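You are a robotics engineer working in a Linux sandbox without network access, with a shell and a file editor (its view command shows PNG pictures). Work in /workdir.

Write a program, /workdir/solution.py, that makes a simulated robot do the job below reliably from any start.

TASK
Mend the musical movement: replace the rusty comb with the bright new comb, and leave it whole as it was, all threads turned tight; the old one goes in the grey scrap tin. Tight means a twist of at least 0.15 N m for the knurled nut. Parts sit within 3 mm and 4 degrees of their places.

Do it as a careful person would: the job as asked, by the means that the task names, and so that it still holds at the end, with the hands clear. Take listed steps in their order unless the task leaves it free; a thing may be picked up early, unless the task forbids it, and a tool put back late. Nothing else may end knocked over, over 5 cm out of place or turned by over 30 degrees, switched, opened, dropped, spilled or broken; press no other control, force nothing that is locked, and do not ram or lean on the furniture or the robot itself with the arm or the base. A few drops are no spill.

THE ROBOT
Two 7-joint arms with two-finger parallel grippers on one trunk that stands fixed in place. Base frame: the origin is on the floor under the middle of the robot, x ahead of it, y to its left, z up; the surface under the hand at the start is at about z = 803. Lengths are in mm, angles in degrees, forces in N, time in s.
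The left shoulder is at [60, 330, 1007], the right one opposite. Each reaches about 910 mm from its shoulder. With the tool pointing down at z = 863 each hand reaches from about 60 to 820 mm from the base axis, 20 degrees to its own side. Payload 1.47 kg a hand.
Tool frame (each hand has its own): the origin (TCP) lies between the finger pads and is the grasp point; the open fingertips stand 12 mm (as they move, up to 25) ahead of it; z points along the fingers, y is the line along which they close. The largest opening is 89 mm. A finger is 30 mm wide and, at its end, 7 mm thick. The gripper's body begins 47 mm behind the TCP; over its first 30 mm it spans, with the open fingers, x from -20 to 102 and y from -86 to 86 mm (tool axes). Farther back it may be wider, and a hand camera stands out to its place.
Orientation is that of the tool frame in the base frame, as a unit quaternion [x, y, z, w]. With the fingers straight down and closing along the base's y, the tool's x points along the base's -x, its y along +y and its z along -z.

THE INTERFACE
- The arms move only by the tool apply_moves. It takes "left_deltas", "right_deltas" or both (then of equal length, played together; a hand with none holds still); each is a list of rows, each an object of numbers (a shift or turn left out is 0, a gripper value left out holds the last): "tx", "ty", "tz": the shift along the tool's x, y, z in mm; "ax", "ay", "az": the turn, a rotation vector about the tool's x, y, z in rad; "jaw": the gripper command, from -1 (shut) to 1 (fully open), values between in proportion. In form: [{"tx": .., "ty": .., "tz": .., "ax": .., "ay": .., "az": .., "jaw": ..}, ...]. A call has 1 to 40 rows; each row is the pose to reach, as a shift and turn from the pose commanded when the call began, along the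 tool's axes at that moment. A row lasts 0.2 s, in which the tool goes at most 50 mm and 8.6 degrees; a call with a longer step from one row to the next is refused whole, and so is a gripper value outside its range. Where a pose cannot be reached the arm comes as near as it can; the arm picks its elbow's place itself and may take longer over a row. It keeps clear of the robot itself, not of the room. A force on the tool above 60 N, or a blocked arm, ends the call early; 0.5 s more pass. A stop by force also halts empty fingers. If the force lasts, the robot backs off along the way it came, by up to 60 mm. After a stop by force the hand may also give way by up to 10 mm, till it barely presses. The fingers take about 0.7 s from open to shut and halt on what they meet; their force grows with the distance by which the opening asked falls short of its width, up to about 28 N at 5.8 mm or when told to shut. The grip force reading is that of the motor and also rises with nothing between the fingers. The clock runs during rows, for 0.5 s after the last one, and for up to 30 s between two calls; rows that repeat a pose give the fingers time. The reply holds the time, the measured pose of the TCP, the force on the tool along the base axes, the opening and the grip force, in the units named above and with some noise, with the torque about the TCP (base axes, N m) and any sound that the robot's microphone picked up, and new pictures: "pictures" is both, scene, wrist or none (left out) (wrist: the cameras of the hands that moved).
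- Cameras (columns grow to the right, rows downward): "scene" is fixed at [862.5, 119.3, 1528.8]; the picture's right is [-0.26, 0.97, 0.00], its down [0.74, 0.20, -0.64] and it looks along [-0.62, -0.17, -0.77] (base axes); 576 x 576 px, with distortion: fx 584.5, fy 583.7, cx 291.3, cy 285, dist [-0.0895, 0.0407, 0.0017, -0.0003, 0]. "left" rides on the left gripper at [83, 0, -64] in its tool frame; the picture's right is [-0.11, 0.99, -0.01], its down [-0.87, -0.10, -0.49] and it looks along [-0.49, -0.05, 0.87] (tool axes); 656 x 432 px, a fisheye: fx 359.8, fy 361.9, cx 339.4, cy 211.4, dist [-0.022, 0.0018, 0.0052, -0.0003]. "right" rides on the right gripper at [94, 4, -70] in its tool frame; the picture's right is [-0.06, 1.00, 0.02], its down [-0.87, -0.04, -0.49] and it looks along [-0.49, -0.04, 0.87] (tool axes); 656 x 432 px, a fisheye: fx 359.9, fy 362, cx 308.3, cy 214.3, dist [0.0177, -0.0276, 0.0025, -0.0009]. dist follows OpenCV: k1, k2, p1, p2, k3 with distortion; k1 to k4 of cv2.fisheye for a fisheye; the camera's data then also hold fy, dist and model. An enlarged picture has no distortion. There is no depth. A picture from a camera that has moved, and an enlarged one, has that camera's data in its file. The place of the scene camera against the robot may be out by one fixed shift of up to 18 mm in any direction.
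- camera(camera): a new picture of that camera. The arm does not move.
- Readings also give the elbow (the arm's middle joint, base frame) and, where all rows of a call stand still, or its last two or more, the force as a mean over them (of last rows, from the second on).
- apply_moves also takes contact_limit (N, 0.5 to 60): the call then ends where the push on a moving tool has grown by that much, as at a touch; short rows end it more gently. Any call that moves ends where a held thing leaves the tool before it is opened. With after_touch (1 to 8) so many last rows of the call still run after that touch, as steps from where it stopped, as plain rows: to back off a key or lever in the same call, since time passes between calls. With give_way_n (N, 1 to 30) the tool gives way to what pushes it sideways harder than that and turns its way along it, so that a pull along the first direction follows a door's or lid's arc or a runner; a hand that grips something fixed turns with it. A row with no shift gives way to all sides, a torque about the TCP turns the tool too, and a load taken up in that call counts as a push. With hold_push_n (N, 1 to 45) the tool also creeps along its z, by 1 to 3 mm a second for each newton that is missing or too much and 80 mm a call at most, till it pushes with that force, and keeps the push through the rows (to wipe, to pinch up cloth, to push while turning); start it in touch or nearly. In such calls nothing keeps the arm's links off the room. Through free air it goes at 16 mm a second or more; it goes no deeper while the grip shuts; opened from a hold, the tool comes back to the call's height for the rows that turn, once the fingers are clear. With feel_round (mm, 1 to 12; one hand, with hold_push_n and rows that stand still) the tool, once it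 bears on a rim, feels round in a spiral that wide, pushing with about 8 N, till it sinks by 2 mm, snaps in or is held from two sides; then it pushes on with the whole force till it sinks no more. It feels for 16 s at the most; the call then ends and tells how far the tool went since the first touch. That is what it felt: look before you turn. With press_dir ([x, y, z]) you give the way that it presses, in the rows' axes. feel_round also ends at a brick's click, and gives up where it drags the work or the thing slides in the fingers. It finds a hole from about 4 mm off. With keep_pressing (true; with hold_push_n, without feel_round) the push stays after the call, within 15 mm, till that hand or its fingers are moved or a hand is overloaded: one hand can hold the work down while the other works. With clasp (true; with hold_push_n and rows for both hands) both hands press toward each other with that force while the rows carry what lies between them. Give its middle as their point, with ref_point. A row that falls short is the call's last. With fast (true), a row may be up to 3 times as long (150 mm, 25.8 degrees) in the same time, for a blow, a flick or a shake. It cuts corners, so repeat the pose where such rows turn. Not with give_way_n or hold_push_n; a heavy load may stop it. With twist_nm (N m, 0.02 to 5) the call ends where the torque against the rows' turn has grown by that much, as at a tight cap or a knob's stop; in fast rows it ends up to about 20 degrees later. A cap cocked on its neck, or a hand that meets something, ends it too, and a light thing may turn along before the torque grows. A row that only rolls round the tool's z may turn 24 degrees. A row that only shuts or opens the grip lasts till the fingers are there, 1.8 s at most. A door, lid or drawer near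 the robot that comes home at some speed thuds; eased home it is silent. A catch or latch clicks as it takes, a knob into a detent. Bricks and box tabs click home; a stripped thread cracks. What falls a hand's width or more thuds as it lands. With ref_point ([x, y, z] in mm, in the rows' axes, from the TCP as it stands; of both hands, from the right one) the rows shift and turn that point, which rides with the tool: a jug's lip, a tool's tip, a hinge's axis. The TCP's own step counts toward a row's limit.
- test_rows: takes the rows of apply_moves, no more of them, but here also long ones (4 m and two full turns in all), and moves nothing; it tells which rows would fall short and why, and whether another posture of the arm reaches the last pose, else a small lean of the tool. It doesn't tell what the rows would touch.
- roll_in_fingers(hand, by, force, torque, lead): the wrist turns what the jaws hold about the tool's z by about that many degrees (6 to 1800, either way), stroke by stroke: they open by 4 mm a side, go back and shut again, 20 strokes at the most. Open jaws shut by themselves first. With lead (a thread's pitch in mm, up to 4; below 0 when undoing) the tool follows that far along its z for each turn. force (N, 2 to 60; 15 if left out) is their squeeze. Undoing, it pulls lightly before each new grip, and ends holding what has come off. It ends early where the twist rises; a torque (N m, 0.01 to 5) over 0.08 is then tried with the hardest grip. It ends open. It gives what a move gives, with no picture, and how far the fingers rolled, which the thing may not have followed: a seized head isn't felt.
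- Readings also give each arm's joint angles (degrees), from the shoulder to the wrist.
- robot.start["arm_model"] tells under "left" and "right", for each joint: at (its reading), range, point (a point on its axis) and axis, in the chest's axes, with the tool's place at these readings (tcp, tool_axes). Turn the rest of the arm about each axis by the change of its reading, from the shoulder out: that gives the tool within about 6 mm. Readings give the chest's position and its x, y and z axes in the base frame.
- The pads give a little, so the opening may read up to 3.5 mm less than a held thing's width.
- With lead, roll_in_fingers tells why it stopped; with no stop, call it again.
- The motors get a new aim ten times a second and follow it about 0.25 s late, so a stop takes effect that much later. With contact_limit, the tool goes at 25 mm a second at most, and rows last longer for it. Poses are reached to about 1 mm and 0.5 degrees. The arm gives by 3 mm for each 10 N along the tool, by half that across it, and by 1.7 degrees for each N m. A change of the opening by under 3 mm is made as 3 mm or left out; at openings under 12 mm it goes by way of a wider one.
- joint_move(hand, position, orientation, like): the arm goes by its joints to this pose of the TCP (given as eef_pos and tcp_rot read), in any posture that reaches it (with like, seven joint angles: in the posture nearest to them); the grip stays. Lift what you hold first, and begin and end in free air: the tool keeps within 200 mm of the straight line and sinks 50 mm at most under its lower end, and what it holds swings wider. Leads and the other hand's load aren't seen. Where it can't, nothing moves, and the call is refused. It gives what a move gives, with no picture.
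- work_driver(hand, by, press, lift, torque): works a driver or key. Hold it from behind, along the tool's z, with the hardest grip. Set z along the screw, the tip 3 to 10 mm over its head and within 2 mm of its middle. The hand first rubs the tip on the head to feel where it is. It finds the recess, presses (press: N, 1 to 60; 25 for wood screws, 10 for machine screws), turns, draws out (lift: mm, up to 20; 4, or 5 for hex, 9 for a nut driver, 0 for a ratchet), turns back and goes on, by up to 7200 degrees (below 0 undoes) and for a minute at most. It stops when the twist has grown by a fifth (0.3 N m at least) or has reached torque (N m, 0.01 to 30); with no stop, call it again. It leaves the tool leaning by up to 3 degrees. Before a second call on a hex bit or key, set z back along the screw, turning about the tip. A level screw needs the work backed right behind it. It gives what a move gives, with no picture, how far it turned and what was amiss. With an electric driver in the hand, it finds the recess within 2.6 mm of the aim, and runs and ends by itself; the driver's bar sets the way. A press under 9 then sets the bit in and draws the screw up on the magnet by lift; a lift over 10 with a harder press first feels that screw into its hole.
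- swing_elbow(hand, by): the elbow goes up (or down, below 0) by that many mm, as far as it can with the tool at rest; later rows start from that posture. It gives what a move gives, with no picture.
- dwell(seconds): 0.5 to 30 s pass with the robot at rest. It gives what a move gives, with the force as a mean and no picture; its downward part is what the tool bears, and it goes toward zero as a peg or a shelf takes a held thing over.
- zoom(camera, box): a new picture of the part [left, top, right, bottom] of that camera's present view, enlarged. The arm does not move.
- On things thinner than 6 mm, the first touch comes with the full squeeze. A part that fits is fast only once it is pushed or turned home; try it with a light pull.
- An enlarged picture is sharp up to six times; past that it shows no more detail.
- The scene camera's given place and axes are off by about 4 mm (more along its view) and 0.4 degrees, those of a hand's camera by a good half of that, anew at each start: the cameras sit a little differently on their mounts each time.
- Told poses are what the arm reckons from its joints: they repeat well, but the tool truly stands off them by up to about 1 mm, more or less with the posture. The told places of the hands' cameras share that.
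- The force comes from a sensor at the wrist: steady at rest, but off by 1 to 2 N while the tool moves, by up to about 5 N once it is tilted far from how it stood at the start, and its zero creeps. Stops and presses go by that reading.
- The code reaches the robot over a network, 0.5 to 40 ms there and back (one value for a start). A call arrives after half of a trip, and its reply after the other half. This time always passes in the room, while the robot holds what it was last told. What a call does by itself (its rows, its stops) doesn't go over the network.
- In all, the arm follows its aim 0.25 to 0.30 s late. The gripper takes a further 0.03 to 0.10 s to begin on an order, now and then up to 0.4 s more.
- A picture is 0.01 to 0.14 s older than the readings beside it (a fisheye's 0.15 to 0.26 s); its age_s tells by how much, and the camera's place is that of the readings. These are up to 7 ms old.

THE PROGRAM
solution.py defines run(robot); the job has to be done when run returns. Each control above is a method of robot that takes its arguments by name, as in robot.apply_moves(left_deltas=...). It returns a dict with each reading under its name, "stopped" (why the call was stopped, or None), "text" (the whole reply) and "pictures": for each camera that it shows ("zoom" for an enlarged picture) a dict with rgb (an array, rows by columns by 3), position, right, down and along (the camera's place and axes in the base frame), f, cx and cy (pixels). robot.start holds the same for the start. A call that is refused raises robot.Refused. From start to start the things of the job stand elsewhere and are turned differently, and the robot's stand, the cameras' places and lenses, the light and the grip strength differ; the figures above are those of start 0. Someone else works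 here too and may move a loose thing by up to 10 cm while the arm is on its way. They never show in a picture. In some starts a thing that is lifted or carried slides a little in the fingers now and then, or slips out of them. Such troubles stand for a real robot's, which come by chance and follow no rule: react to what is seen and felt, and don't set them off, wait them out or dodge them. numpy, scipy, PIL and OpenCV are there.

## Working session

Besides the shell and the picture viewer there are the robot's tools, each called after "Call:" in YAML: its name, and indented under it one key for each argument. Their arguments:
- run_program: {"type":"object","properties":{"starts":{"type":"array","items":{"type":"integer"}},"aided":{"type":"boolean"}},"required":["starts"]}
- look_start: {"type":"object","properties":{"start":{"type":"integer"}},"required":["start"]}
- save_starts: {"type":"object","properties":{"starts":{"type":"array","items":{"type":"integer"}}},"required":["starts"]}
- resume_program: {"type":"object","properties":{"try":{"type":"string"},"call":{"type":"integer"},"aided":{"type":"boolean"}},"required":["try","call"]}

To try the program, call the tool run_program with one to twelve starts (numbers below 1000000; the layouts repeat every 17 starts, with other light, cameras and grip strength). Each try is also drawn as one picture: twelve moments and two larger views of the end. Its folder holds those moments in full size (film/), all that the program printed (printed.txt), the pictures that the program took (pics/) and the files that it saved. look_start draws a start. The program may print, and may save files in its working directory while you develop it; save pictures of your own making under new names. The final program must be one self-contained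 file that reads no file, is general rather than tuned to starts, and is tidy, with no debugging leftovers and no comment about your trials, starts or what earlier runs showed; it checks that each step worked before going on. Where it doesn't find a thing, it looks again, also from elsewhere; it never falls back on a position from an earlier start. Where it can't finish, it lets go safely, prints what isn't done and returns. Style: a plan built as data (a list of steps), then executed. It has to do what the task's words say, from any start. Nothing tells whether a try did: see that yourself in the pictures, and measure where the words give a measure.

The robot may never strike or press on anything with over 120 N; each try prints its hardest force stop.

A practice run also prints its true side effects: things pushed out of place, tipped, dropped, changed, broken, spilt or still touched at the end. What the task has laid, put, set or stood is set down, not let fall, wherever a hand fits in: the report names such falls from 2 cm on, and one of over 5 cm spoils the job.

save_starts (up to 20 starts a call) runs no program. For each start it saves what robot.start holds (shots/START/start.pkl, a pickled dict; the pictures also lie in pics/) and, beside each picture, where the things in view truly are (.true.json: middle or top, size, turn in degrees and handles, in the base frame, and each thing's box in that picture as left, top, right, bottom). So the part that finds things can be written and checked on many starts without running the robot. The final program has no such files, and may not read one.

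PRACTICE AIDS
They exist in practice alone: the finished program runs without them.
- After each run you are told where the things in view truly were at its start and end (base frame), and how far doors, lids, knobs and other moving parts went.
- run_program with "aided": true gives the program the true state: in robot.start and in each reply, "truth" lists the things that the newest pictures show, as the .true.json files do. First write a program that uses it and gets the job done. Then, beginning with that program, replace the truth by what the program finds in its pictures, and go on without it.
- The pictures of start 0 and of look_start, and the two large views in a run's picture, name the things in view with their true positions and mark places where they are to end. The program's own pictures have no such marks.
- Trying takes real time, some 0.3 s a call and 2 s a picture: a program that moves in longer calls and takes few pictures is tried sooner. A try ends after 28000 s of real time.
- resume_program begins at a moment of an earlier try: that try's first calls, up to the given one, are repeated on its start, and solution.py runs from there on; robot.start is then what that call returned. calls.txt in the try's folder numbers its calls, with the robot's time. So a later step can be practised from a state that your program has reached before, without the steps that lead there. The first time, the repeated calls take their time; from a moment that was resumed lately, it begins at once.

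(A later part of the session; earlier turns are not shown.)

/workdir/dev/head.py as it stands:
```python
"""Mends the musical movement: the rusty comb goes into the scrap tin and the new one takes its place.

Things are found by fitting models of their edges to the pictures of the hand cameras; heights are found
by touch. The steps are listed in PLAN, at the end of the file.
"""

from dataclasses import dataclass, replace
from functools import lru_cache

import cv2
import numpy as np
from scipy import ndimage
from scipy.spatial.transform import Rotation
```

```bash
cd /workdir/dev; cat parts/60_bench* parts/70_reach*; cat build.sh
```

```text
# ---------------------------------------------------------- what lies where

GOOD_FIT, TUMBLED_FIT, CLEAR_FIT = 0.5, 0.56, 0.6
# How far a guess may be off: x, y, z, three turns, size and width.
LYING = (2, 2, 0, 0, 0, 2, 0.003, 0)
SEATED = (0.3, 0.3, 0.3, 0.1, 0.1, 0.3, 0.002, 0)
THREADED = (0.2, 0.2, 2, 0.1, 0.1, 0, 0, 0)
JUST_GRIPPED = (3, 3, 0, 0, 1, 2, 0, 0)
SUNK_IN_HAND = (0.15, 0.6, 3, 0, 1, 1, 0, 0)
SWUNG_IN_HAND = (2, 0.6, 1.5, 0, 3, 1, 0, 0)
TUMBLED, SEEN_AGAIN = (3, 3, 4, 12, 12, 12, 0, 0), (0.6, 0.6, 0.6, 0, 0, 0, 0, 0)
UNMEASURED = (3, 3, 0, 0, 0, 2, 0.02, 0)
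TIN_LYING = (2, 2, 0.5, 0, 0, 2, 0.025, 0.03)
SEEN_FROM_AFAR = (5, 5, 8, 0, 0, 3, 0.03, 0.03)


class Bench:
    """The things of the job, kept up to date from pictures."""

    def __init__(self):
        self.movement, self.tin = Thing("movement", MOVEMENT), Thing("scrap tin", TIN)
        self.parts = {part.name: part for part in (
            Thing("cover", COVER, (0, 0, COVER_SEAT)),
            Thing("first nut", NUT, (STUD_X, STUD_Y, NUT_SEAT)),
            Thing("second nut", NUT, (-STUD_X, STUD_Y, NUT_SEAT)),
            Thing("clamp bar", BAR, (0, STUD_Y, BAR_SEAT)),
            Thing("rusty comb", comb_shape(RUST), (0, STUD_Y, COMB_SEAT)),
            Thing("new comb", comb_shape(STEEL), (0, STUD_Y, COMB_SEAT)))}
        for part in self.parts.values():
            if part.name != "new comb":
                part.carrier, part.local = self.movement, part.seat
        self.table, self.misses = None, []

    @property
    def things(self):
        return [t for t in (self.movement, self.tin, *self.parts.values())
                if t.local and (t.carrier is not self.movement or self.movement.local)]

    def carried_by(self, thing):
        return [part for part in self.parts.values() if part.carrier is thing]

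    def relief(self, margin, without=None, strangers=True):
        standing = [t for t in self.things if t is not without and not isinstance(t.carrier, Arm)]
        return self.table.relief([solid for thing in standing for solid in thing.solids()], margin, strangers)

    def stands_on_table(self, thing):
        return not thing.carrier and thing.pose.R[2, 2] > 0.9999 and abs(thing.pose.p[2] - self.table.z) < 0.01

    def lies_in_tin(self, thing):
        corners = thing.corners()
        return outside(corners, self.tin.pose, self.tin.limits).max() == 0 and corners[:, 2].max() < self.table.z + 24

    def lay_table_at(self, z):
        self.table.z = z
        for thing in self.things:
            if not thing.carrier:
                thing.rest_at(thing.pose.at_height(z))

    def resize(self, scale):
        self.movement.scale = np.ones(3) * scale
        for part in self.parts.values():
            part.scale = self.movement.scale
            if part.carrier is self.movement:
                part.local = part.seat

    def outline(self, thing):
        """The level edges of a thing, in its frame; the movement is seen together with its parts."""
        parts = self.carried_by(thing) if thing is self.movement else []
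        return np.concatenate([thing.edges] + [part.local(part.edges[::2]) for part in parts])

    def stud_edges(self, eye):
        """The comb's block and the sides of the studs, as seen from a point in the movement's frame."""
        edges = [rectangle(-37.9, 37.9, STUD_Y - 8.1, STUD_Y + 8.1, COMB_SEAT, 4, 1)]
        for x in (-STUD_X, STUD_X):
            foot = np.array([x, STUD_Y, COMB_SEAT + 2])
            side = 2.35 * unit(np.cross(UP, eye - foot))
            if np.linalg.norm((eye - foot)[:2]) > 40:
                edges += [segment(foot + s, foot + s + 24 * UP, 2) for s in (side, -side)]
        return np.concatenate(edges) * self.movement.scale

    def solids_beside(self, thing, opaque=False):
        return [solid for other in self.things if thing not in (other, other.carrier)
                for solid in other.solids(None, opaque)]

    def fit(self, views, thing, guess, spread, reaches=(1.6, 1.0, 0.6, 0.6), edges=None):
        """How well the thing fits near a guess, with its pose and the change of its size."""
        others, parts = self.solids_beside(thing, True), self.carried_by(thing)
        edges = self.outline(thing) if edges is None else edges
        if thing is self.movement:
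            edges = np.concatenate([edges, self.stud_edges(guess.inverse()(views[0].pose.p))])
        pivot = Pose()
        if isinstance(thing.carrier, Arm):
            pivot = Pose(UP * (thing.shape.grip[0] + 6), guess.R.T @ thing.carrier.pose.R)

        def posed(values):
            return guess @ pivot @ nudge(values) @ pivot.inverse(), 1 + values[6] + values[7] * np.array([0, 1, 0])

        def sights(values):
            pose, growth = posed(values)
            return [(view, pose(edges * growth)) for view in views]

        def solids(values):
            pose = posed(values)[0]
            carried = [solid for part in parts for solid in part.solids(pose @ part.local, True)]
            return others + thing.solids(pose, True) + carried

        values, share = fit_edges(sights, spread, reaches, solids, strict=spread is SEEN_AGAIN)
        return (share, *posed(values))

    def candidates(self, view, thing, guess, radius, turns, cell, count):
        """Likely poses of a thing within a radius and a turn of the guess, with their scores."""
        edges = self.outline(thing)
        step = np.degrees(1.6 * cell / np.abs(edges[..., 0]).max())
        turns = min(turns, thing.shape.period / 2)
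        yaws = np.linspace(-turns, turns, 2 * int(np.ceil(turns / step)) + 1)
        matches = match_edges(view, edges[::1 + len(edges) // 150], guess, radius, yaws, cell, 4 * count)
        others = [t for t in self.things if t is not thing and not t.carrier and t.shape.period == thing.shape.period]
        return [(score, pose) for score, pose in matches if thing.has_its_hue(view, pose)
                and (not self.table or self.table.at(self.table.inland, pose.p) > -10)
                and all(pose.distance_to(other.pose) > 14 for other in others)][:count]

    def best_fit(self, view, thing, guesses, radius, turns, spread):
        """The share of edges that fit, and the pose, where a thing fits best around some guesses."""
        cell = 2.0 if thing is self.tin else max(0.5 if thing.shape is NUT else 0.8, radius / 120)
        reaches = (2.5, 1.6, 1.0, 1.0) if thing is self.tin else (1.6, 1.0, 0.6, 0.6)
        found = [c for guess in guesses for c in self.candidates(view, thing, guess, radius, turns, cell, 4)]
        poses = [pose for score, pose in sorted(found, key=first)[-4:] if score > 0.75 * max(found, key=first)[0]]
        fits = [self.fit([view], thing, pose, spread, reaches) for pose in (thing.pose, *poses)]
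        return max(fits if fits[0][0] > CLEAR_FIT else fits[1:], key=first, default=(0, None))[:2]

    def recognise(self, view, thing, guesses=None, radius=12.0, turns=10.0):
        """Looks for a thing in a view; where it is found, its pose is brought up to date."""
        spread = TIN_LYING if thing is self.tin else LYING
        share, pose = self.best_fit(view, thing, guesses or [thing.pose], radius, turns, spread)
        there = share > (CLEAR_FIT if thing.shape is NUT else GOOD_FIT)
        if there:
            thing.rest_at(pose, thing.carrier)
        return there

    def is_overturned(self, view, thing):
        """Whether a close view shows a thing lying on its top; if so, its pose is brought up to date."""
        if not thing.shape.holds or thing.shape.twins:
            return False
        turned = thing.pose @ Pose(UP * thing.limits[1, 2], turn("y", 180))
        away = unit((thing.pose.p - view.pose.p) * [1, 1, 0])
        upright, *others = (self.fit([view], thing, guess, LYING, edges=thing.all_edges)
                            for guess in (thing.pose, *(turned.shifted(away * d) for d in (0, 2, 4))))
        share, pose, _ = max(others, key=first)
        overturned = share > upright[0] + 0.04
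        if overturned:
            thing.rest_at(pose)
        return overturned

    def look_closer(self, views, thing, spread):
        """Trims the pose of a thing that is nearly known; tells whether anything like it is there."""
        edges = thing.all_edges if thing.lost else None
        share, pose, _ = self.fit(views, thing, thing.pose, spread, (2.5, 1.6, 1.0, 0.6, 0.6), edges)
        if share > GOOD_FIT:
            thing.rest_at(pose, thing.carrier)
        return share > GOOD_FIT / 2

    def recognise_held(self, view, thing):
        """Finds how a thing sits in the fingers, where it may have sunk or even swung."""
        tool = thing.carrier.pose
        share, pose, _ = max((self.fit([view], thing, thing.pose.shifted(-UP * sunk), SUNK_IN_HAND)
                              for sunk in (0, -2, 2, 4, 6, 8)), key=first)
        if share < GOOD_FIT + 0.2:
            hinge = tool @ Pose([0, 0, 18])
            guesses = [hinge @ nudge([0, 0, sunk, 0, angle, 0]) @ hinge.inverse() @ thing.pose
                       for sunk, angle in grid([0, 4], range(-36, 37, 6))]
            swung = self.best_fit(view, thing, guesses, 14, 6, SWUNG_IN_HAND)
            share, pose = swung if swung[0] > share + 0.08 else (share, pose)
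        if share > GOOD_FIT:
            thing.rest_at(pose, thing.carrier)
        return share > GOOD_FIT

    def recognise_seated(self, view, part):
        """Whether a part is seen on its seat in the movement."""
        seat = self.movement.pose @ part.seat
        if part.shape is NUT:
            fits = (self.fit([view], part, seat.shifted(UP * z), THREADED) for z in (0, 2, 4, 6))
            share, pose, _ = max(fits, key=first)
            seat = seat.at_height(pose.p[2])
        else:
            share, pose, _ = self.fit([view], part, seat, LYING if part.shape is COVER else SEATED)
            seat = level([*pose.p[:2], seat.p[2]], pose.yaw) if part.shape is COVER else seat
        there = share > GOOD_FIT and part.has_its_hue(view, pose)
        if there:
            part.rest_at(seat, self.movement)
        return there

    def support(self, part, pose):
        """How far the points of a part would lie above the table and outside other things."""
        points = pose(part.all_edges[:, 0])
        return np.minimum(gap_to(points, self.solids_beside(part)), points[:, 2] - self.table.z)

    def may_lie_at(self, views, part, pose):
        """Whether a part would neither float there nor stick in something, and no other part is taken for it."""
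        gaps = self.support(part, pose)
        on_table = self.table.at(self.table.inland, pose.p) > -10 and part.corners(pose)[:, 2].min() > self.table.z - 8
        apart = all(np.linalg.norm(pose(part.core) - other.pose(other.core)) > 7
                    for other in self.parts.values() if other is not part and not other.lost)
        return on_table and apart and gaps.min() < 5 and np.mean(gaps < -3) < 0.3 and 1 < sum(
            part.has_its_hue(view, pose) for view in views)

    def tumbled_guesses(self, views, part, middle, radius):
        """The likeliest poses of a part that may lie any way up, on the table or on other things."""
        centre, size = part.limits.mean(0), part.limits[1, 0]
        cell, turns, templates = 1.2 + size / 32, [], []
        for pitch, roll in part.shape.tumbles:
            tipped = Pose(R=turn("y", pitch) @ turn("x", roll)) @ Pose(-centre)
            edges = tipped(part.all_edges)
            edges = thinned(edges[in_sight(UP * 1e4, edges.mean(1), part.solids(tipped, True))], 60)
            for yaw in np.arange(0, part.shape.period or 360, np.degrees(1.6 * cell / size)):
                turns.append(level([0, 0, 0], yaw) @ tipped)
                templates.append(edges @ turn("z", yaw).T)
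        solids = self.solids_beside(part) + [(other.pose, other.limits + [[-2], [2]]) for other in self.things
                                             if other is not part and other.shape is part.shape]
        matches = match_in_space(views, templates, middle, radius, 62 + centre[2], cell, solids)
        scores = np.array([score for score, _ in matches])
        order = np.argsort(-scores)[:1500]
        poses = [turns[index].shifted(matches[index][1]) for index in order]
        tops = np.concatenate([thinned(part.top_face(pose), 16) for pose in poses])
        plain = np.mean([view.plainness(tops).reshape(-1, 16) for view in views], (0, 2))
        plainest = [poses[index] for index in np.argsort(-scores[order] * np.minimum(plain, 0.6))]
        return self.sift(views, part, plainest, self.sift(views, part, poses, [], 24), 40)

    def sift(self, views, part, poses, guesses, count):
        """Fills the guesses up to a count with the first poses that are possible and unlike those before."""
        centre, axes = part.limits.mean(0), [0, 2] if part.shape.period else [2]
        near = 5 + part.limits[1, 0] / 8
        for pose in poses[:600]:
            rivals = [other for other in guesses if np.linalg.norm(pose(centre) - other(centre)) < near]
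            novel = len(rivals) < 10 and all(np.sum(pose.R * other.R, 0)[axes].min() < 0.88 for other in rivals)
            if novel and self.may_lie_at(views, part, pose):
                guesses.append(pose)
                if len(guesses) == count:
                    break
        return guesses

    def likeness(self, views, part, guess):
        """How much the views look like a part near a guess, and its pose there."""
        edges = part.all_edges
        pose = self.fit(views, part, guess, TUMBLED, (3, 2, 1.5, 1.0), edges)[1]
        if not self.may_lie_at(views, part, pose):
            return 0, pose
        share = np.mean(sorted(self.fit([view], part, pose, SEEN_AGAIN, (1.0, 0.6), edges)[0] for view in views)[1:])
        if share > GOOD_FIT and not part.shape.clear:
            plain = [value for view in views for value in part.plainness(view, pose)]
            share -= 0.4 * max(0, 0.6 - np.mean([*plain, 0.5]))
        unrest = np.interp(self.support(part, pose).min(), [-8, -1.5, 1, 4], [0.15, 0, 0, 0.06])
        return share + 0.06 * part.shape.clear - unrest, pose

    def recognise_tumbled(self, views, part, middle, radius):
        """Looks for a part in views from several sides; where it is found, its pose is brought up to date."""
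        guesses = [part.pose, *self.tumbled_guesses(views, part, middle, radius)]
        share, pose = max((self.likeness(views, part, guess) for guess in guesses), key=first)
        centre = Pose(part.core)
        for turns in ([turn(axis, 180) for axis in "xyz"], [turn("x", roll) for roll in (-18, -9, 9, 18)]):
            guesses = [pose @ centre @ Pose(R=R) @ centre.inverse() for R in turns]
            share, pose = max((share, pose), *(self.likeness(views, part, guess) for guess in guesses), key=first)
        if share > TUMBLED_FIT:
            self.come_to_rest(part, part.twin_nearest(pose))
        return share > TUMBLED_FIT

    def come_to_rest(self, part, pose):
< truncated lines 269-343 >
...farther, edge first."""
        goals, inner = [], self.tin.limits[1, :2] - 6
        middles = grid(np.arange(-36, 37, 4), np.arange(-24, 25, 4), [3])
        for yaw, toward, tilt in np.concatenate([grid(range(0, 360, 15), [0], [0]),
                                                 grid(range(0, 360, 15), range(0, 360, 45), [8, 16])]):
            R = turn("z", toward) @ turn("x", tilt) @ turn("z", yaw - toward)
            corners = comb.corners(Pose(R=R))
            low, high = corners.min(0), corners.max(0)
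            gap = (inner - np.abs(middles[:, :2]) - (high - low)[:2] / 2).min(1)
            points = self.tin.pose(middles - [*(low + high)[:2] / 2, low[2]])
            goals.append((self.tin.pose.R @ R, points[gap > 7], 8 * (20 - gap[gap > 7]) + 15 * tilt - 10 * low[2]))
        return goals


# ------------------------------------------------------ choosing how to grip

# The ways that up may point in the frame of a tool that leans forward, back or aside.
TOOL_UPS = np.array([(downward([0, 0, 0], 0, lean).R @ turn("x", aside))[2]
                     for lean, aside in grid(range(-30, 64, 3), range(-54, 55, 6))])
TOOL_UPS = TOOL_UPS[TOOL_UPS[:, 2] < -0.44]
TOOL_TILTS = np.degrees(np.arccos(-TOOL_UPS[:, 2]))
LINE_OF_SIGHT = np.linspace([88, 0, -66], [45, 0, -20], 6)
LONGEST_PUSH = 34.0
SAMPLE_RANKS = np.arange(14) ** 3 // 3 + 3 * np.arange(14)


@dataclass(eq=False)
class Grip:
    tool: Pose              # in the frame of the thing
    width: float            # between the pads
    opening: float          # to come and to go with
    cost: float = 0.0


def way_out(tool):
    """The steepest way up between the pads."""
    return unit(UP - tool.R[2, 1] * tool.R[:, 1])


def usual_grips(thing):
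    """Grips from above on an upright thing."""
    round_grip = thing.shape is NUT or thing.shape is COVER
    leans = (0, 15, 30, 42, 50, 62) if thing.shape is COVER else (0,)
    grips = []
    for yaw, lean in grid(np.arange(0, 360, 20 if round_grip else 180), leans):
        tool = downward([0, 0, 0], yaw, lean)
        low_corner = [-15 * max(0, 1 - lean / 35), 0, thing.shape.grip[0] * thing.scale[2]]
        shift = turn("z", yaw) @ low_corner - tool([-15, 0, tips_ahead(thing.width)])
        grips.append(Grip(tool.shifted(shift), thing.width, thing.shape.grip[2], 2 * lean))
    return grips


def present_grip(arm):
    return Grip(arm.held.local.inverse(), arm.grip.width, arm.grip.opening)


def attitude_costs(thing, grip, either_way):
    """For each lean of the tool: the cost of setting the gripped thing down so, the less the more upright."""
    corners = hand_points(grip.opening, 300)
    hand = (corners @ TOOL_UPS.T - np.where(corners[:, 2:] < -35, 5, 0)).min(0)
    drop = np.maximum(0, (grip.tool.inverse()(thing.all_edges[::2, 0]) @ TOOL_UPS.T).min(0) - hand)
    cosine = np.clip(TOOL_UPS @ grip.tool.R[2], -1, 1)
    return 6 * np.degrees(np.arccos(abs(cosine) if either_way else cosine)) + TOOL_TILTS + 10 * drop + 2 * drop ** 2


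def attitudes(thing, grip, either_way):
    """Good turns, with their costs, in which to set a gripped thing down; the tool leans less from one to the next."""
    costs, options = attitude_costs(thing, grip, either_way), []
    for index in {np.argmin(np.where(TOOL_TILTS < limit, costs, np.inf)) for limit in (90, 50, 25)}:
        up = grip.tool.R @ TOOL_UPS[index]
        options.append((costs[index], turn("y", -np.degrees(np.arcsin(up[0]))) @ turn("x", heading(up[[2, 1]]))))
    return options


def tipped(goals, thing, turns):
    """Goals for an upright thing, changed for one that is turned."""
    centre, points = thing.limits.mean(0), thing.all_edges[:, 0]
    return [(R @ A, spots + R @ ((centre - A @ centre) * [1, 1, 0]) + UP * max(0, -np.min(points @ A[2])), costs + cost)
            for cost, A in turns for R, spots, costs in goals]


def effort(arm, pose):
    """How awkward tool poses of one orientation are for an arm; infinite where it cannot work in them."""
    outward = unit((pose.p - arm.shoulder) * [1, 1, 0])
    roll = np.abs(wrap(pose.spin()[0] - heading(outward.T)))
    stretch = arm.stretch(pose.shifted(UP * 30))
    lean_out = outward @ unit(pose.R[:, 2] * [1, 1, 0])
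    cost = (0.2 * roll + 3 * np.maximum(0, abs(stretch - 445) - 155) + 2 * np.maximum(0, 300 - pose.p[..., 0])
            + pose.tilt * np.interp(lean_out, [-1, -0.3, 0.6], [9, 3, 0]) + 12 * np.maximum(0, 28 - arm.bend(pose)))
    cost = cost + 10 * np.maximum(0, -arm.outward * heading(outward.T) - 48)      # across the trunk
    for unreached in arm.unreached:
        cost = cost + 300 * (np.linalg.norm(pose.p - unreached.p, axis=-1) < 80) * (pose.angle_to(unreached) < 40)
    possible = (LEAST_STRETCH < stretch) & (stretch < FULL_STRETCH) & (roll < FULL_ROLL - 0.8 * pose.tilt)
    return np.where(possible, cost, np.inf)


class Room:
    """The room that a hand has among all things but one."""

    def __init__(self, bench, thing):
        self.bench, self.thing, self.table = bench, thing, bench.table
        self.wide, self.close = bench.relief(8, thing), bench.relief(2, thing)
        self.known = bench.relief(2, thing, strangers=False)
        self.solids = [(frame, limits + np.outer([-1, 1], np.ptp(limits, axis=0) < [5, 5, 0]))     # thin ones widened
                       for frame, limits in bench.solids_beside(thing)]

    def overlap(self, *point_sets):
        """How deep points reach into the other things of the job."""
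        points = np.concatenate(point_sets)
        points = points[points[:, 2] < self.table.at(self.wide, points)]
        return -gap_to(points, self.solids).min(initial=0) if len(points) else 0

    def crowding(self, arm, tool, opening, fingers=True):
        """The cost of coming close to other things, or of their hiding the fingers from the camera."""
        hand = hand_points(opening)
        body = np.concatenate([tool(hand[hand[:, 2] < -35]), tool(LINE_OF_SIGHT), arm.wrist_points(tool)])
        lack = self.table.at(self.wide, body) + 4 - body[:, 2]
        if fingers:
            lack = np.r_[lack, self.table.at(self.close, tool(hand)) - 1 - tool(hand)[:, 2]]
        return 300 + 5 * lack.max() + 3 * np.sum(lack > 0) if lack.max() > 0 else 0

    def blocking(self, grip, way=(), leeway=1.0):
        """The cost of what is or has been in the fingers' way to a grip and on from it; infinite where it bars them."""
        tool, tips = self.thing.pose @ grip.tool, hand_points(grip.opening, 3.5, -5)
        if self.overlap(tool(tips[::5])) > leeway:
            return np.inf
        hand, shut = np.concatenate([hand_points(grip.opening), tips]), hand_points(round(grip.width) - 3, 3.5, -5)
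        swept = np.concatenate([tool(hand) + way_out(tool) * back for back in (0, 7, 14, 21)])
        near = max(0, -self.table.clearance(self.known, swept))
        holding = [(grip.tool, limits) for limits in hand_boxes(grip.width + 1.5)]
        hit = max(self.overlap(swept, tool(shut), *((pose @ grip.tool)(hand) for pose in way)),
                  -gap_to(swept, self.thing.solids()).min(), -gap_to(self.thing.all_edges[:, 0], holding).min())
        misses = sum(tool.distance_to(miss) < 7 and np.abs(np.diag(tool.R.T @ miss.R)).min() > 0.95
                     for miss in self.bench.misses)
        alike = sum(tool.distance_to(miss) < 60 and abs(tool.R[:, 1] @ miss.R[:, 1]) > 0.9
                    for miss in self.bench.misses)
        return np.inf if hit > leeway or misses > 1 else 120 * (hit + misses + alike) + 15 * min(near, 10)

    def usual_grips(self):
        """The usual grips that can be had."""
        if self.thing.carrier:
            return usual_grips(self.thing)
        grips = usual_grips(self.thing) if self.bench.stands_on_table(self.thing) else []
        return [replace(grip, cost=grip.cost + self.blocking(grip)) for grip in grips]

    def grips_at(self, middle, span):
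        """Grips across a span, from all sides that lie open: a list for each orientation of the tool."""
        width, pose = np.linalg.norm(span), self.thing.pose
        opening = min(FULL_OPENING, round(width) + 6)
        base = 1.5 * abs(middle[0]) + np.interp(width, [3, 7, 45, 79, 86], [60, 0, 0, 80, 400])
        for across in (unit(span), -unit(span)):
            sideways = unit(np.cross(pose.R[2] + 1e-6, across))
            for lean in range(-30, 61, 10):
                R = np.transpose([sideways, across, np.cross(sideways, across)]) @ turn("y", lean)
                tool, grips = pose @ Pose(R=R), []
                for aside, depth in grid([-10, -5, 0, 5, 10], [0, 2, 3.5, 6]) if tool.R[2, 2] < -0.48 else []:
                    inside = Pose(middle - R @ [aside, 0, tips_ahead(width) - depth], R)
                    cost = base + tool.tilt + 100 * abs(tool.R[2, 1]) + 0.3 * aside ** 2 + 2.5 * (6 - depth) ** 2
                    if (pose @ inside)(hand_points(round(width), 300))[:, 2].min() > self.table.z + 0.3:
                        grips.append(Grip(inside, width, opening, cost))
                if grips:
                    yield grips

    def way_up(self):
        """Poses that take the thing out from under the cylinder until it can go straight up, if it needs any."""
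        pose, axes = self.thing.pose, Pose(self.thing.middle, self.bench.movement.pose.R)
        points, options = self.thing.all_edges[::2, 0], []
        least = self.overlap(pose(points)) + 0.5
        for aside, up, roll in grid(range(-12, 13, 3), [0, 4, 8, 12], range(-45, 46, 15)):
            way = [axes @ nudge(share * np.array([0, aside, up, roll, 0, 0])) @ axes.inverse() @ pose
                   for share in (0.25, 0.5, 0.75, 1) if aside or up or roll]
            options.append((abs(aside) + up + abs(roll) / 3, way))

        def rubbing(way):
            risen = [[pose, *way][-1].shifted(UP * z) for z in range(2, 33, 3)]
            return 60 * max(0, self.overlap(*(step(points) for step in way + risen)) - least)

        return cheapest(options, rubbing)[0]

    def any_grip(self, arms, way, goals, either_way, leeway):
        """The best arm and grip for lifting a thing as it lies and turning it upright at a goal, or None."""
        thing, options = self.thing, []
        ends = [thing.pose, *way[-1:]]
        for hold in thing.shape.holds:
            for grips in self.grips_at(*np.multiply(hold, thing.scale)):
                efforts = [(max(effort(arm, end @ grips[0].tool) for end in ends), arm) for arm in arms]
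                for grip in grips if np.isfinite(min(efforts, key=first)[0]) else []:
                    cost = grip.cost + attitude_costs(thing, grip, either_way).min()
                    options += [(cost + more, arm, grip) for more, arm in efforts]

        def in_the_way(arm, grip):
            crowding = max(self.crowding(arm, end @ grip.tool, grip.opening, fingers=False) for end in ends)
            return crowding + self.blocking(grip, way, leeway)

        def dead_end(arm, grip):
            return 0 if self.choose([arm], [grip], tipped(goals, thing, attitudes(thing, grip, either_way))) else np.inf

        return cheapest(options, in_the_way, dead_end)

    def best_stroke(self, ahead):
        """The cost and the length of the push in one direction that best brings the thing into the open."""
        points, options, cramped = self.thing.pose(self.thing.all_edges[::2, 0]), [(np.inf, 0)], []
        for length in range(0, 91, 5):
            moved = points + ahead * length
            if self.overlap(moved) > self.overlap(points) + 1 or self.table.at(self.table.inland, moved).mean() < 20:
                break
            cramped.append(np.mean(self.table.at(self.wide, moved) > self.thing.middle[2]))
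            if length > 10 and cramped[-1] < 0.8 * cramped[0]:
                options.append((600 * cramped[-1] + length, length))
        return min(options)

    def any_push(self, arms):
        """The best arm, place for its shut fingers and stroke for pushing the thing into the open, or None."""
        thing, bench, options = self.thing, self.bench, []
        for yaw in np.r_[bench.movement.pose.yaw + np.arange(0, 360, 15), bench.tin.pose.yaw + np.arange(0, 360, 90)]:
            axes = level(thing.middle, yaw)
            base, length = self.best_stroke(axes.R[:, 0])
            points = (axes.inverse() @ thing.pose)(thing.all_edges[:, 0])
            for roll, aside, z in grid(range(0, 360, 90), range(-6, 7, 2), [-1, 2, 5, 9]) if length else []:
                touched = points[(points[:, 2] > z + 2) & (abs(points[:, 1] - aside) < 15)]
                if len(touched):
                    behind = touched[:, 0].min() - (12 if roll % 180 else 19)
                    tool = axes @ downward([behind, aside, z + tips_ahead(0)], roll)
                    options += [(base + aside ** 2 + 10 * z + effort(arm, tool), arm,
                                 Grip(thing.pose.inverse() @ tool, 0, 0), axes.R[:, 0] * min(length, LONGEST_PUSH))
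                                for arm in arms]
        return cheapest(options, lambda arm, grip, stroke: self.crowding(arm, thing.pose @ grip.tool, 0, False)
                        + self.blocking(grip, [thing.pose.shifted(stroke * share) for share in (0.5, 1)]))

    def choose(self, arms, grips, goals):
        """The best arm, grip and goal for moving the thing, or None."""
        thing, movement, options = self.thing, self.bench.movement, []
        for arm in arms:
            for grip in grips:
                cost = grip.cost
                if thing.local and thing.carrier is not arm:
                    tool = thing.pose @ grip.tool
                    cost = cost + effort(arm, tool) + self.crowding(arm, tool, grip.opening, fingers=False)
                for R, points, costs in goals if np.isfinite(cost) else []:
                    totals = cost + costs + effort(arm, Pose(points, R) @ grip.tool)
                    options += [(totals[i], arm, grip, Pose(points[i], R)) for i in np.argsort(totals)[
                        SAMPLE_RANKS[SAMPLE_RANKS < np.isfinite(totals).sum()]]]
        return cheapest(options, lambda arm, grip, goal: self.crowding(
            arm, goal @ grip.tool, grip.opening, outside(goal.p, movement.pose, movement.limits) > 0))


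def cheapest(options, *surcharges):
    """The option whose cost is least once the surcharges, which take long to reckon, are added; or None."""
    best = (np.inf,)
    for cost, *option in sorted(options, key=first)[:12000]:
        for surcharge in surcharges:
            cost = cost + surcharge(*option) if cost < best[0] else np.inf
        best = min(best, (cost, *option), key=first)
    return best[1:] or None
#!/bin/sh
cd /workdir
if [ "$1" = final ]; then cat dev/head.py dev/parts/*.py > solution.py
else cat dev/head.py dev/parts/*.py dev/guard.py dev/hooks.py > solution.py; [ -n "$1" ] && printf '%s\n' "$1" >> solution.py; fi
python3 -c "import solution" && python3 -m pyflakes solution.py 2>/dev/null; wc -l solution.py
```

```bash
cd /workdir/dev; sh build.sh 'CALLS, SECS = 1300, 3600'; cd ..; grep -h "lower cover" runs/03[1-9]*/log.txt runs/04*/log.txt 2>/dev/null | awk '{print $NF}' | head -0; grep -H "lower cover" runs/0[2-4]*/log.txt | cut -c6-90 | tail -70; ls runs/044_start229/pics | tail -12
```

```text
2183 solution.py
026_start191/log.txt:40   lower cover -0.3 (768.0 -312.0 794.6 y152.6 t0.0) 
026_start191/log.txt:469   lower cover 0.7 (585.6 -211.0 817.2 y152.9 t0.0) 
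026_start192/log.txt:42   lower cover -inf (552.0 300.0 806.4 y-122.3 t0.0) 
026_start192/log.txt:45   lower cover -inf (468.0 324.0 806.4 y-86.3 t0.0) 
026_start192/log.txt:48   lower cover -inf (618.0 396.0 806.4 y-110.3 t0.0) 
026_start192/log.txt:52   lower cover 0.0 (720.0 192.0 806.4 y-134.3 t0.0) 
026_start192/log.txt:621   lower cover 3.9 (614.7 6.4 828.8 y-133.5 t0.0) 
029_start192/log.txt:48   lower cover 0.5 (780.0 90.0 807.8 y-50.3 t0.0) 
029_start192/log.txt:491   lower cover 1.4 (615.6 5.7 830.1 y-134.5 t0.0) 
029_start193/log.txt:49   lower cover -0.7 (798.0 126.0 797.1 y-169.4 t0.0) 
029_start193/log.txt:509   lower cover 1.1 (580.0 94.4 819.5 y-157.7 t0.0) 
029_start200/log.txt:47   lower cover -0.2 (690.0 474.0 801.6 y15.9 t0.0) 
029_start200/log.txt:470   lower cover 1.2 (663.2 94.1 824.5 y-104.5 t0.0) 
030_start186/log.txt:44   lower cover -0.9 (840.0 -180.0 808.7 y-169.4 t0.0) 
030_start186/log.txt:577   lower cover 1.6 (651.7 -56.1 831.1 y163.2 t0.0) 
030_start194/log.txt:75   lower cover 3.1 (744.3 239.8 801.0 y151.3 t0.5) 
030_start194/log.txt:570   lower cover 3.0 (665.1 68.2 823.4 y-112.7 t0.0) 
030_start195/log.txt:76   lower cover -0.3 (887.3 108.2 807.6 y-168.3 t1.1) 
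030_start195/log.txt:748   lower cover 1.0 (906.0 66.0 807.5 y178.4 t0.0) 
030_start196/log.txt:77   lower cover -0.2 (761.5 -5.9 802.4 y174.3 t0.9) 
030_start196/log.txt:565   lower cover -0.0 (556.8 -10.1 823.9 y-174.1 t0.0) 
030_start197/log.txt:44   lower cover 0.1 (744.0 -144.0 800.0 y165.5 t0.0) 
030_start197/log.txt:568   lower cover 0.6 (555.1 -76.8 821.3 y165.5 t0.0) 
030_start198/log.txt:97   lower cover 0.5 (744.0 -17.9 794.8 y-83.1 t0.2) 
030_start199/log.txt:47   lower cover 0.6 (828.0 264.0 791.2 y-128.4 t0.0) 
030_start199/log.txt:892   lower cover 1.7 (678.7 104.1 813.1 y-116.3 t0.0) 
030_start201/log.txt:44   lower cover 0.0 (750.0 -132.0 797.9 y80.0 t0.0) 
030_start201/log.txt:594   lower cover 0.2 (583.2 -53.5 819.4 y164.4 t0.0) 
030_start202/log.txt:49   lower cover 0.2 (738.0 -174.0 805.4 y-151.7 t0.0) 
030_start202/log.txt:673   lower cover 0.1 (600.0 -59.6 826.7 y-175.5 t0.0) 
030_start203/log.txt:50   lower cover 0.7 (834.0 -126.0 809.0 y70.6 t0.0) 
030_start203/log.txt:538   lower cover 0.6 (652.8 -59.4 831.4 y163.3 t0.0) 
030_start204/log.txt:47   lower cover 0.4 (750.0 162.0 803.4 y-136.5 t0.0) 
030_start204/log.txt:513   lower cover 1.7 (542.4 30.8 825.2 y-136.2 t0.0) 
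030_start205/log.txt:48   lower cover 0.0 (594.0 324.0 799.9 y-90.2 t0.0) 
030_start205/log.txt:704   lower cover 0.4 (621.2 108.1 822.4 y-78.5 t0.0) 
033_start209/log.txt:49   lower cover -0.1 (780.0 90.0 806.4 y-50.8 t0.0) 
033_start219/log.txt:44   lower cover -0.0 (738.0 -180.0 804.0 y-163.7 t0.0) 
034_start209/log.txt:53   lower cover 8.4 (780.0 84.0 806.4 y-50.8 t0.0) 
034_start209/log.txt:531   lower cover 1.1 (610.7 4.8 828.7 y-134.5 t0.0) 
034_start219/log.txt:45   lower cover 0.9 (744.0 -174.0 804.1 y-163.6 t0.0) 
034_start219/log.txt:528   lower cover 1.0 (598.7 -61.4 825.4 y-175.3 t0.0) 
038_start208/log.txt:45   lower cover -0.2 (780.0 -294.0 794.3 y152.6 t0.0) 
039_start208/log.txt:45   lower cover -0.2 (768.0 -312.0 794.5 y152.5 t0.0) 
039_start210/log.txt:50   lower cover -0.6 (792.0 138.0 796.2 y-170.1 t0.0) 
039_start211/log.txt:47   lower cover -0.4 (816.0 234.0 801.9 y-124.8 t0.0) 
039_start213/log.txt:45   lower cover 0.4 (786.0 -84.0 801.9 y-173.5 t0.0) 
039_start216/log.txt:47   lower cover 0.3 (834.0 258.0 791.2 y-128.7 t0.0) 
039_start217/log.txt:47   lower cover -0.3 (702.0 336.0 801.8 y-92.5 t0.0) 
039_start217/log.txt:882   lower cover 1.8 (666.2 92.1 824.7 y-104.6 t0.0) 
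040_start206/log.txt:44   lower cover -0.6 (738.0 -96.0 806.1 y-178.7 t0.0) 
040_start208/log.txt:49   lower cover -0.2 (750.0 -282.0 794.6 y68.4 t0.0) 
040_start208/log.txt:637   lower cover 0.5 (584.3 -211.2 817.2 y152.6 t0.0) 
040_start210/log.txt:47   lower cover -0.4 (792.0 138.0 796.2 y-170.1 t0.0) 
040_start210/log.txt:952   lower cover 2.0 (575.9 93.6 818.5 y-157.0 t0.0) 
040_start212/log.txt:48   lower cover 1.1 (870.0 42.0 807.5 y-72.3 t0.0) 
040_start214/log.txt:45   lower cover -0.1 (744.0 -144.0 799.5 y165.5 t0.0) 
040_start216/log.txt:48   lower cover 0.2 (834.0 258.0 791.1 y-128.7 t0.0) 
041_start214/log.txt:44   lower cover 0.1 (744.0 -138.0 799.4 y165.5 t0.0) 
042_start206/log.txt:44   lower cover -0.2 (738.0 -90.0 805.9 y-178.7 t0.0) 
042_start207/log.txt:44   lower cover -0.1 (792.0 -306.0 799.2 y150.9 t0.0) 
042_start207/log.txt:732   lower cover 0.7 (554.0 -162.1 821.2 y-172.4 t0.0) 
042_start209/log.txt:47   lower cover -0.2 (780.0 84.0 806.3 y-50.8 t0.0) 
042_start209/log.txt:719   lower cover 0.2 (611.4 6.1 828.6 y-134.9 t0.0) 
042_start214/log.txt:45   lower cover 0.1 (744.0 -144.0 799.2 y165.5 t0.0) 
042_start214/log.txt:782   lower cover 0.8 (554.2 -75.8 820.6 y165.7 t0.0) 
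042_start215/log.txt:44   lower cover 0.2 (750.0 -102.0 795.0 y-119.0 t0.0) 
042_start215/log.txt:852   lower cover 0.6 (570.1 -44.1 816.8 y-166.6 t0.0) 
042_start216/log.txt:47   lower cover 0.3 (834.0 258.0 791.3 y-128.7 t0.0) 
042_start216/log.txt:637   lower cover 1.4 (682.3 104.3 813.2 y-116.9 t0.0) 
513_zoom.json
513_zoom.png
515_zoom.json
515_zoom.png
517_zoom.json
517_zoom.png
519_zoom.json
519_zoom.png
520_zoom.json
520_zoom.png
528_zoom.json
528_zoom.png
```

View /workdir/runs/044_start229/pics/528_zoom.png

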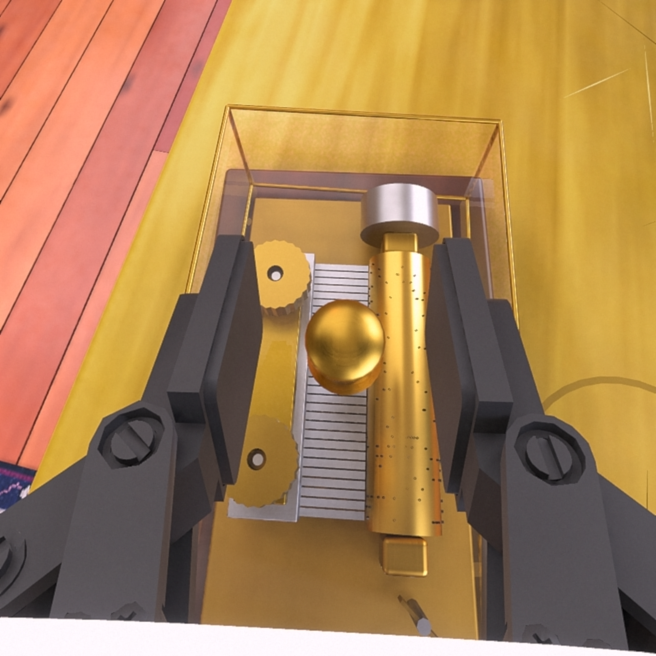

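Call:
run_program:
  starts: [225,229]
  aided: true

```text
start 225: the program ran to its end; ended at 874 s after 481 calls; force stops 0; side effects: none; picture: runs/045_start225/film.png
truly, at the start (base frame, mm): bright new comb middle [636.0, -98.0, 801.0], turned 4.0 degrees; brass clamp bar middle [597.0, -190.0, 851.0], turned 152.0 degrees; clear dust cover middle [586.0, -211.0, 860.0], turned 152.0 degrees; knurled nut middle [622.0, -202.0, 863.0], turned 38.0 degrees; knurled nut middle [573.0, -177.0, 862.0], turned 152.0 degrees; rusty comb middle [592.0, -199.0, 841.0], turned 152.0 degrees; scrap tin top [374.0, -134.0, 798.0], turned 169.0 degrees; lighter trigger middle [383.0, -301.0, 825.0], slid to -0.0 (shut 0.0, open 3.0); plant jug middle [540.0, -418.0, 855.0], turned -115.0 degrees; long gas lighter middle [352.0, -295.0, 807.0], turned 168.0 degrees; candle snuffer middle [381.0, -403.0, 812.0], turned 141.0 degrees; pillar candle middle [361.0, -545.0, 845.0], turned 143.0 degrees; musical movement middle [586.0, -211.0, 830.0], turned 152.0 degrees; music box crank middle [580.0, -478.0, 818.0], turned to -0.0 degrees (shut 0.0, open 360.0); grey scrap tin middle [374.0, -134.0, 805.0], turned 169.0 degrees; music box lid middle [696.0, -486.0, 871.0], turned to -0.0 degrees (shut 0.0, open 100.0)
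truly, at the end (base frame, mm): bright new comb middle [592.0, -199.0, 841.0], turned 152.0 degrees; brass clamp bar middle [596.0, -189.0, 851.0], turned 152.0 degrees; clear dust cover middle [584.0, -211.0, 860.0], turned 153.0 degrees; knurled nut middle [621.0, -202.0, 861.0], turned 65.0 degrees; knurled nut middle [572.0, -177.0, 861.0], turned -160.0 degrees; rusty comb middle [377.0, -139.0, 804.0], turned 169.0 degrees; scrap tin top [374.0, -133.0, 798.0], turned 169.0 degrees; pillar candle middle [361.0, -545.0, 845.0], turned 143.0 degrees; lighter trigger middle [383.0, -301.0, 825.0], slid to -0.0 (shut 0.0, open 3.0); candle snuffer middle [381.0, -403.0, 812.0], turned 141.0 degrees; pillar candle middle [250.0, -592.0, 828.0], turned 141.0 degrees; long gas lighter middle [352.0, -295.0, 807.0], turned 168.0 degrees; plant jug middle [540.0, -418.0, 855.0], turned -115.0 degrees; music box crank middle [580.0, -478.0, 818.0], turned to -0.0 degrees (shut 0.0, open 360.0)
truly, parts that move: lighter trigger slides from 0 (shut) to 3 (open) mm: -0 at the start, -0 to -0 on the way, -0 at the end; music box crank turns from 0 (shut) to 360 (open) degrees: -0 at the start, -0 to -0 on the way, -0 at the end; music box lid turns from 0 (shut) to 100 (open) degrees: -0 at the start, -0 to -0 on the way, -0 at the end; typewriter carriage slides from 0 (shut) to 137 (open) mm: 0 at the start, 0 to 0 on the way, 0 at the end; typewriter P key slides from 0 (shut) to 12 (open) mm: -0 at the start, -0 to -0 on the way, -0 at the end; typewriter 0 key slides from 0 (shut) to 12 (open) mm: -0 at the start, -0 to -0 on the way, -0 at the end; typewriter stop key slides from 0 (shut) to 12 (open) mm: -0 at the start, -0 to -0 on the way, -0 at the end; typewriter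 L key slides from 0 (shut) to 12 (open) mm: -0 at the start, -0 to -0 on the way, -0 at the end
The movement is mended.

start 229: the program ran to its end; ended at 989 s after 519 calls; force stops 0; side effects: none; picture: runs/045_start229/film.png
truly, at the start (base frame, mm): bright new comb middle [448.0, 48.0, 813.0], turned 7.0 degrees; brass clamp bar middle [675.0, 58.0, 862.0], turned -156.0 degrees; clear dust cover middle [685.0, 36.0, 871.0], turned -156.0 degrees; knurled nut middle [700.0, 69.0, 873.0], turned -156.0 degrees; knurled nut middle [651.0, 47.0, 873.0], turned 174.0 degrees; rusty comb middle [679.0, 49.0, 853.0], turned -156.0 degrees; scrap tin top [506.0, -73.0, 811.0], turned -171.0 degrees; lighter trigger middle [521.0, -193.0, 837.0], slid to -0.0 (shut 0.0, open 3.0); grey scrap tin middle [506.0, -73.0, 818.0], turned -171.0 degrees; long gas lighter middle [489.0, -198.0, 819.0], turned -170.0 degrees; candle snuffer middle [614.0, -303.0, 824.0], turned -156.0 degrees; pillar candle middle [655.0, -383.0, 860.0], turned -142.0 degrees
truly, at the end (base frame, mm): bright new comb middle [667.0, 53.0, 853.0], turned -157.0 degrees; brass clamp bar middle [664.0, 64.0, 862.0], turned -157.0 degrees; clear dust cover middle [673.0, 41.0, 871.0], turned -157.0 degrees; knurled nut middle [688.0, 74.0, 873.0], turned 96.0 degrees; knurled nut middle [638.0, 53.0, 873.0], turned 107.0 degrees; rusty comb middle [503.0, -75.0, 817.0], turned -171.0 degrees; scrap tin top [506.0, -73.0, 811.0], turned -171.0 degrees; lighter trigger middle [521.0, -193.0, 837.0], slid to -0.0 (shut 0.0, open 3.0)
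truly, parts that move: lighter trigger slides from 0 (shut) to 3 (open) mm: -0 at the start, -0 to -0 on the way, -0 at the end; music box crank turns from 0 (shut) to 360 (open) degrees: -0 at the start, -0 to -0 on the way, -0 at the end; music box lid turns from 0 (shut) to 100 (open) degrees: -0 at the start, -0 to -0 on the way, -0 at the end; typewriter space bar slides from 0 (shut) to 10 (open) mm: -0 at the start, -0 to -0 on the way, -0 at the end
The movement is mended.
```

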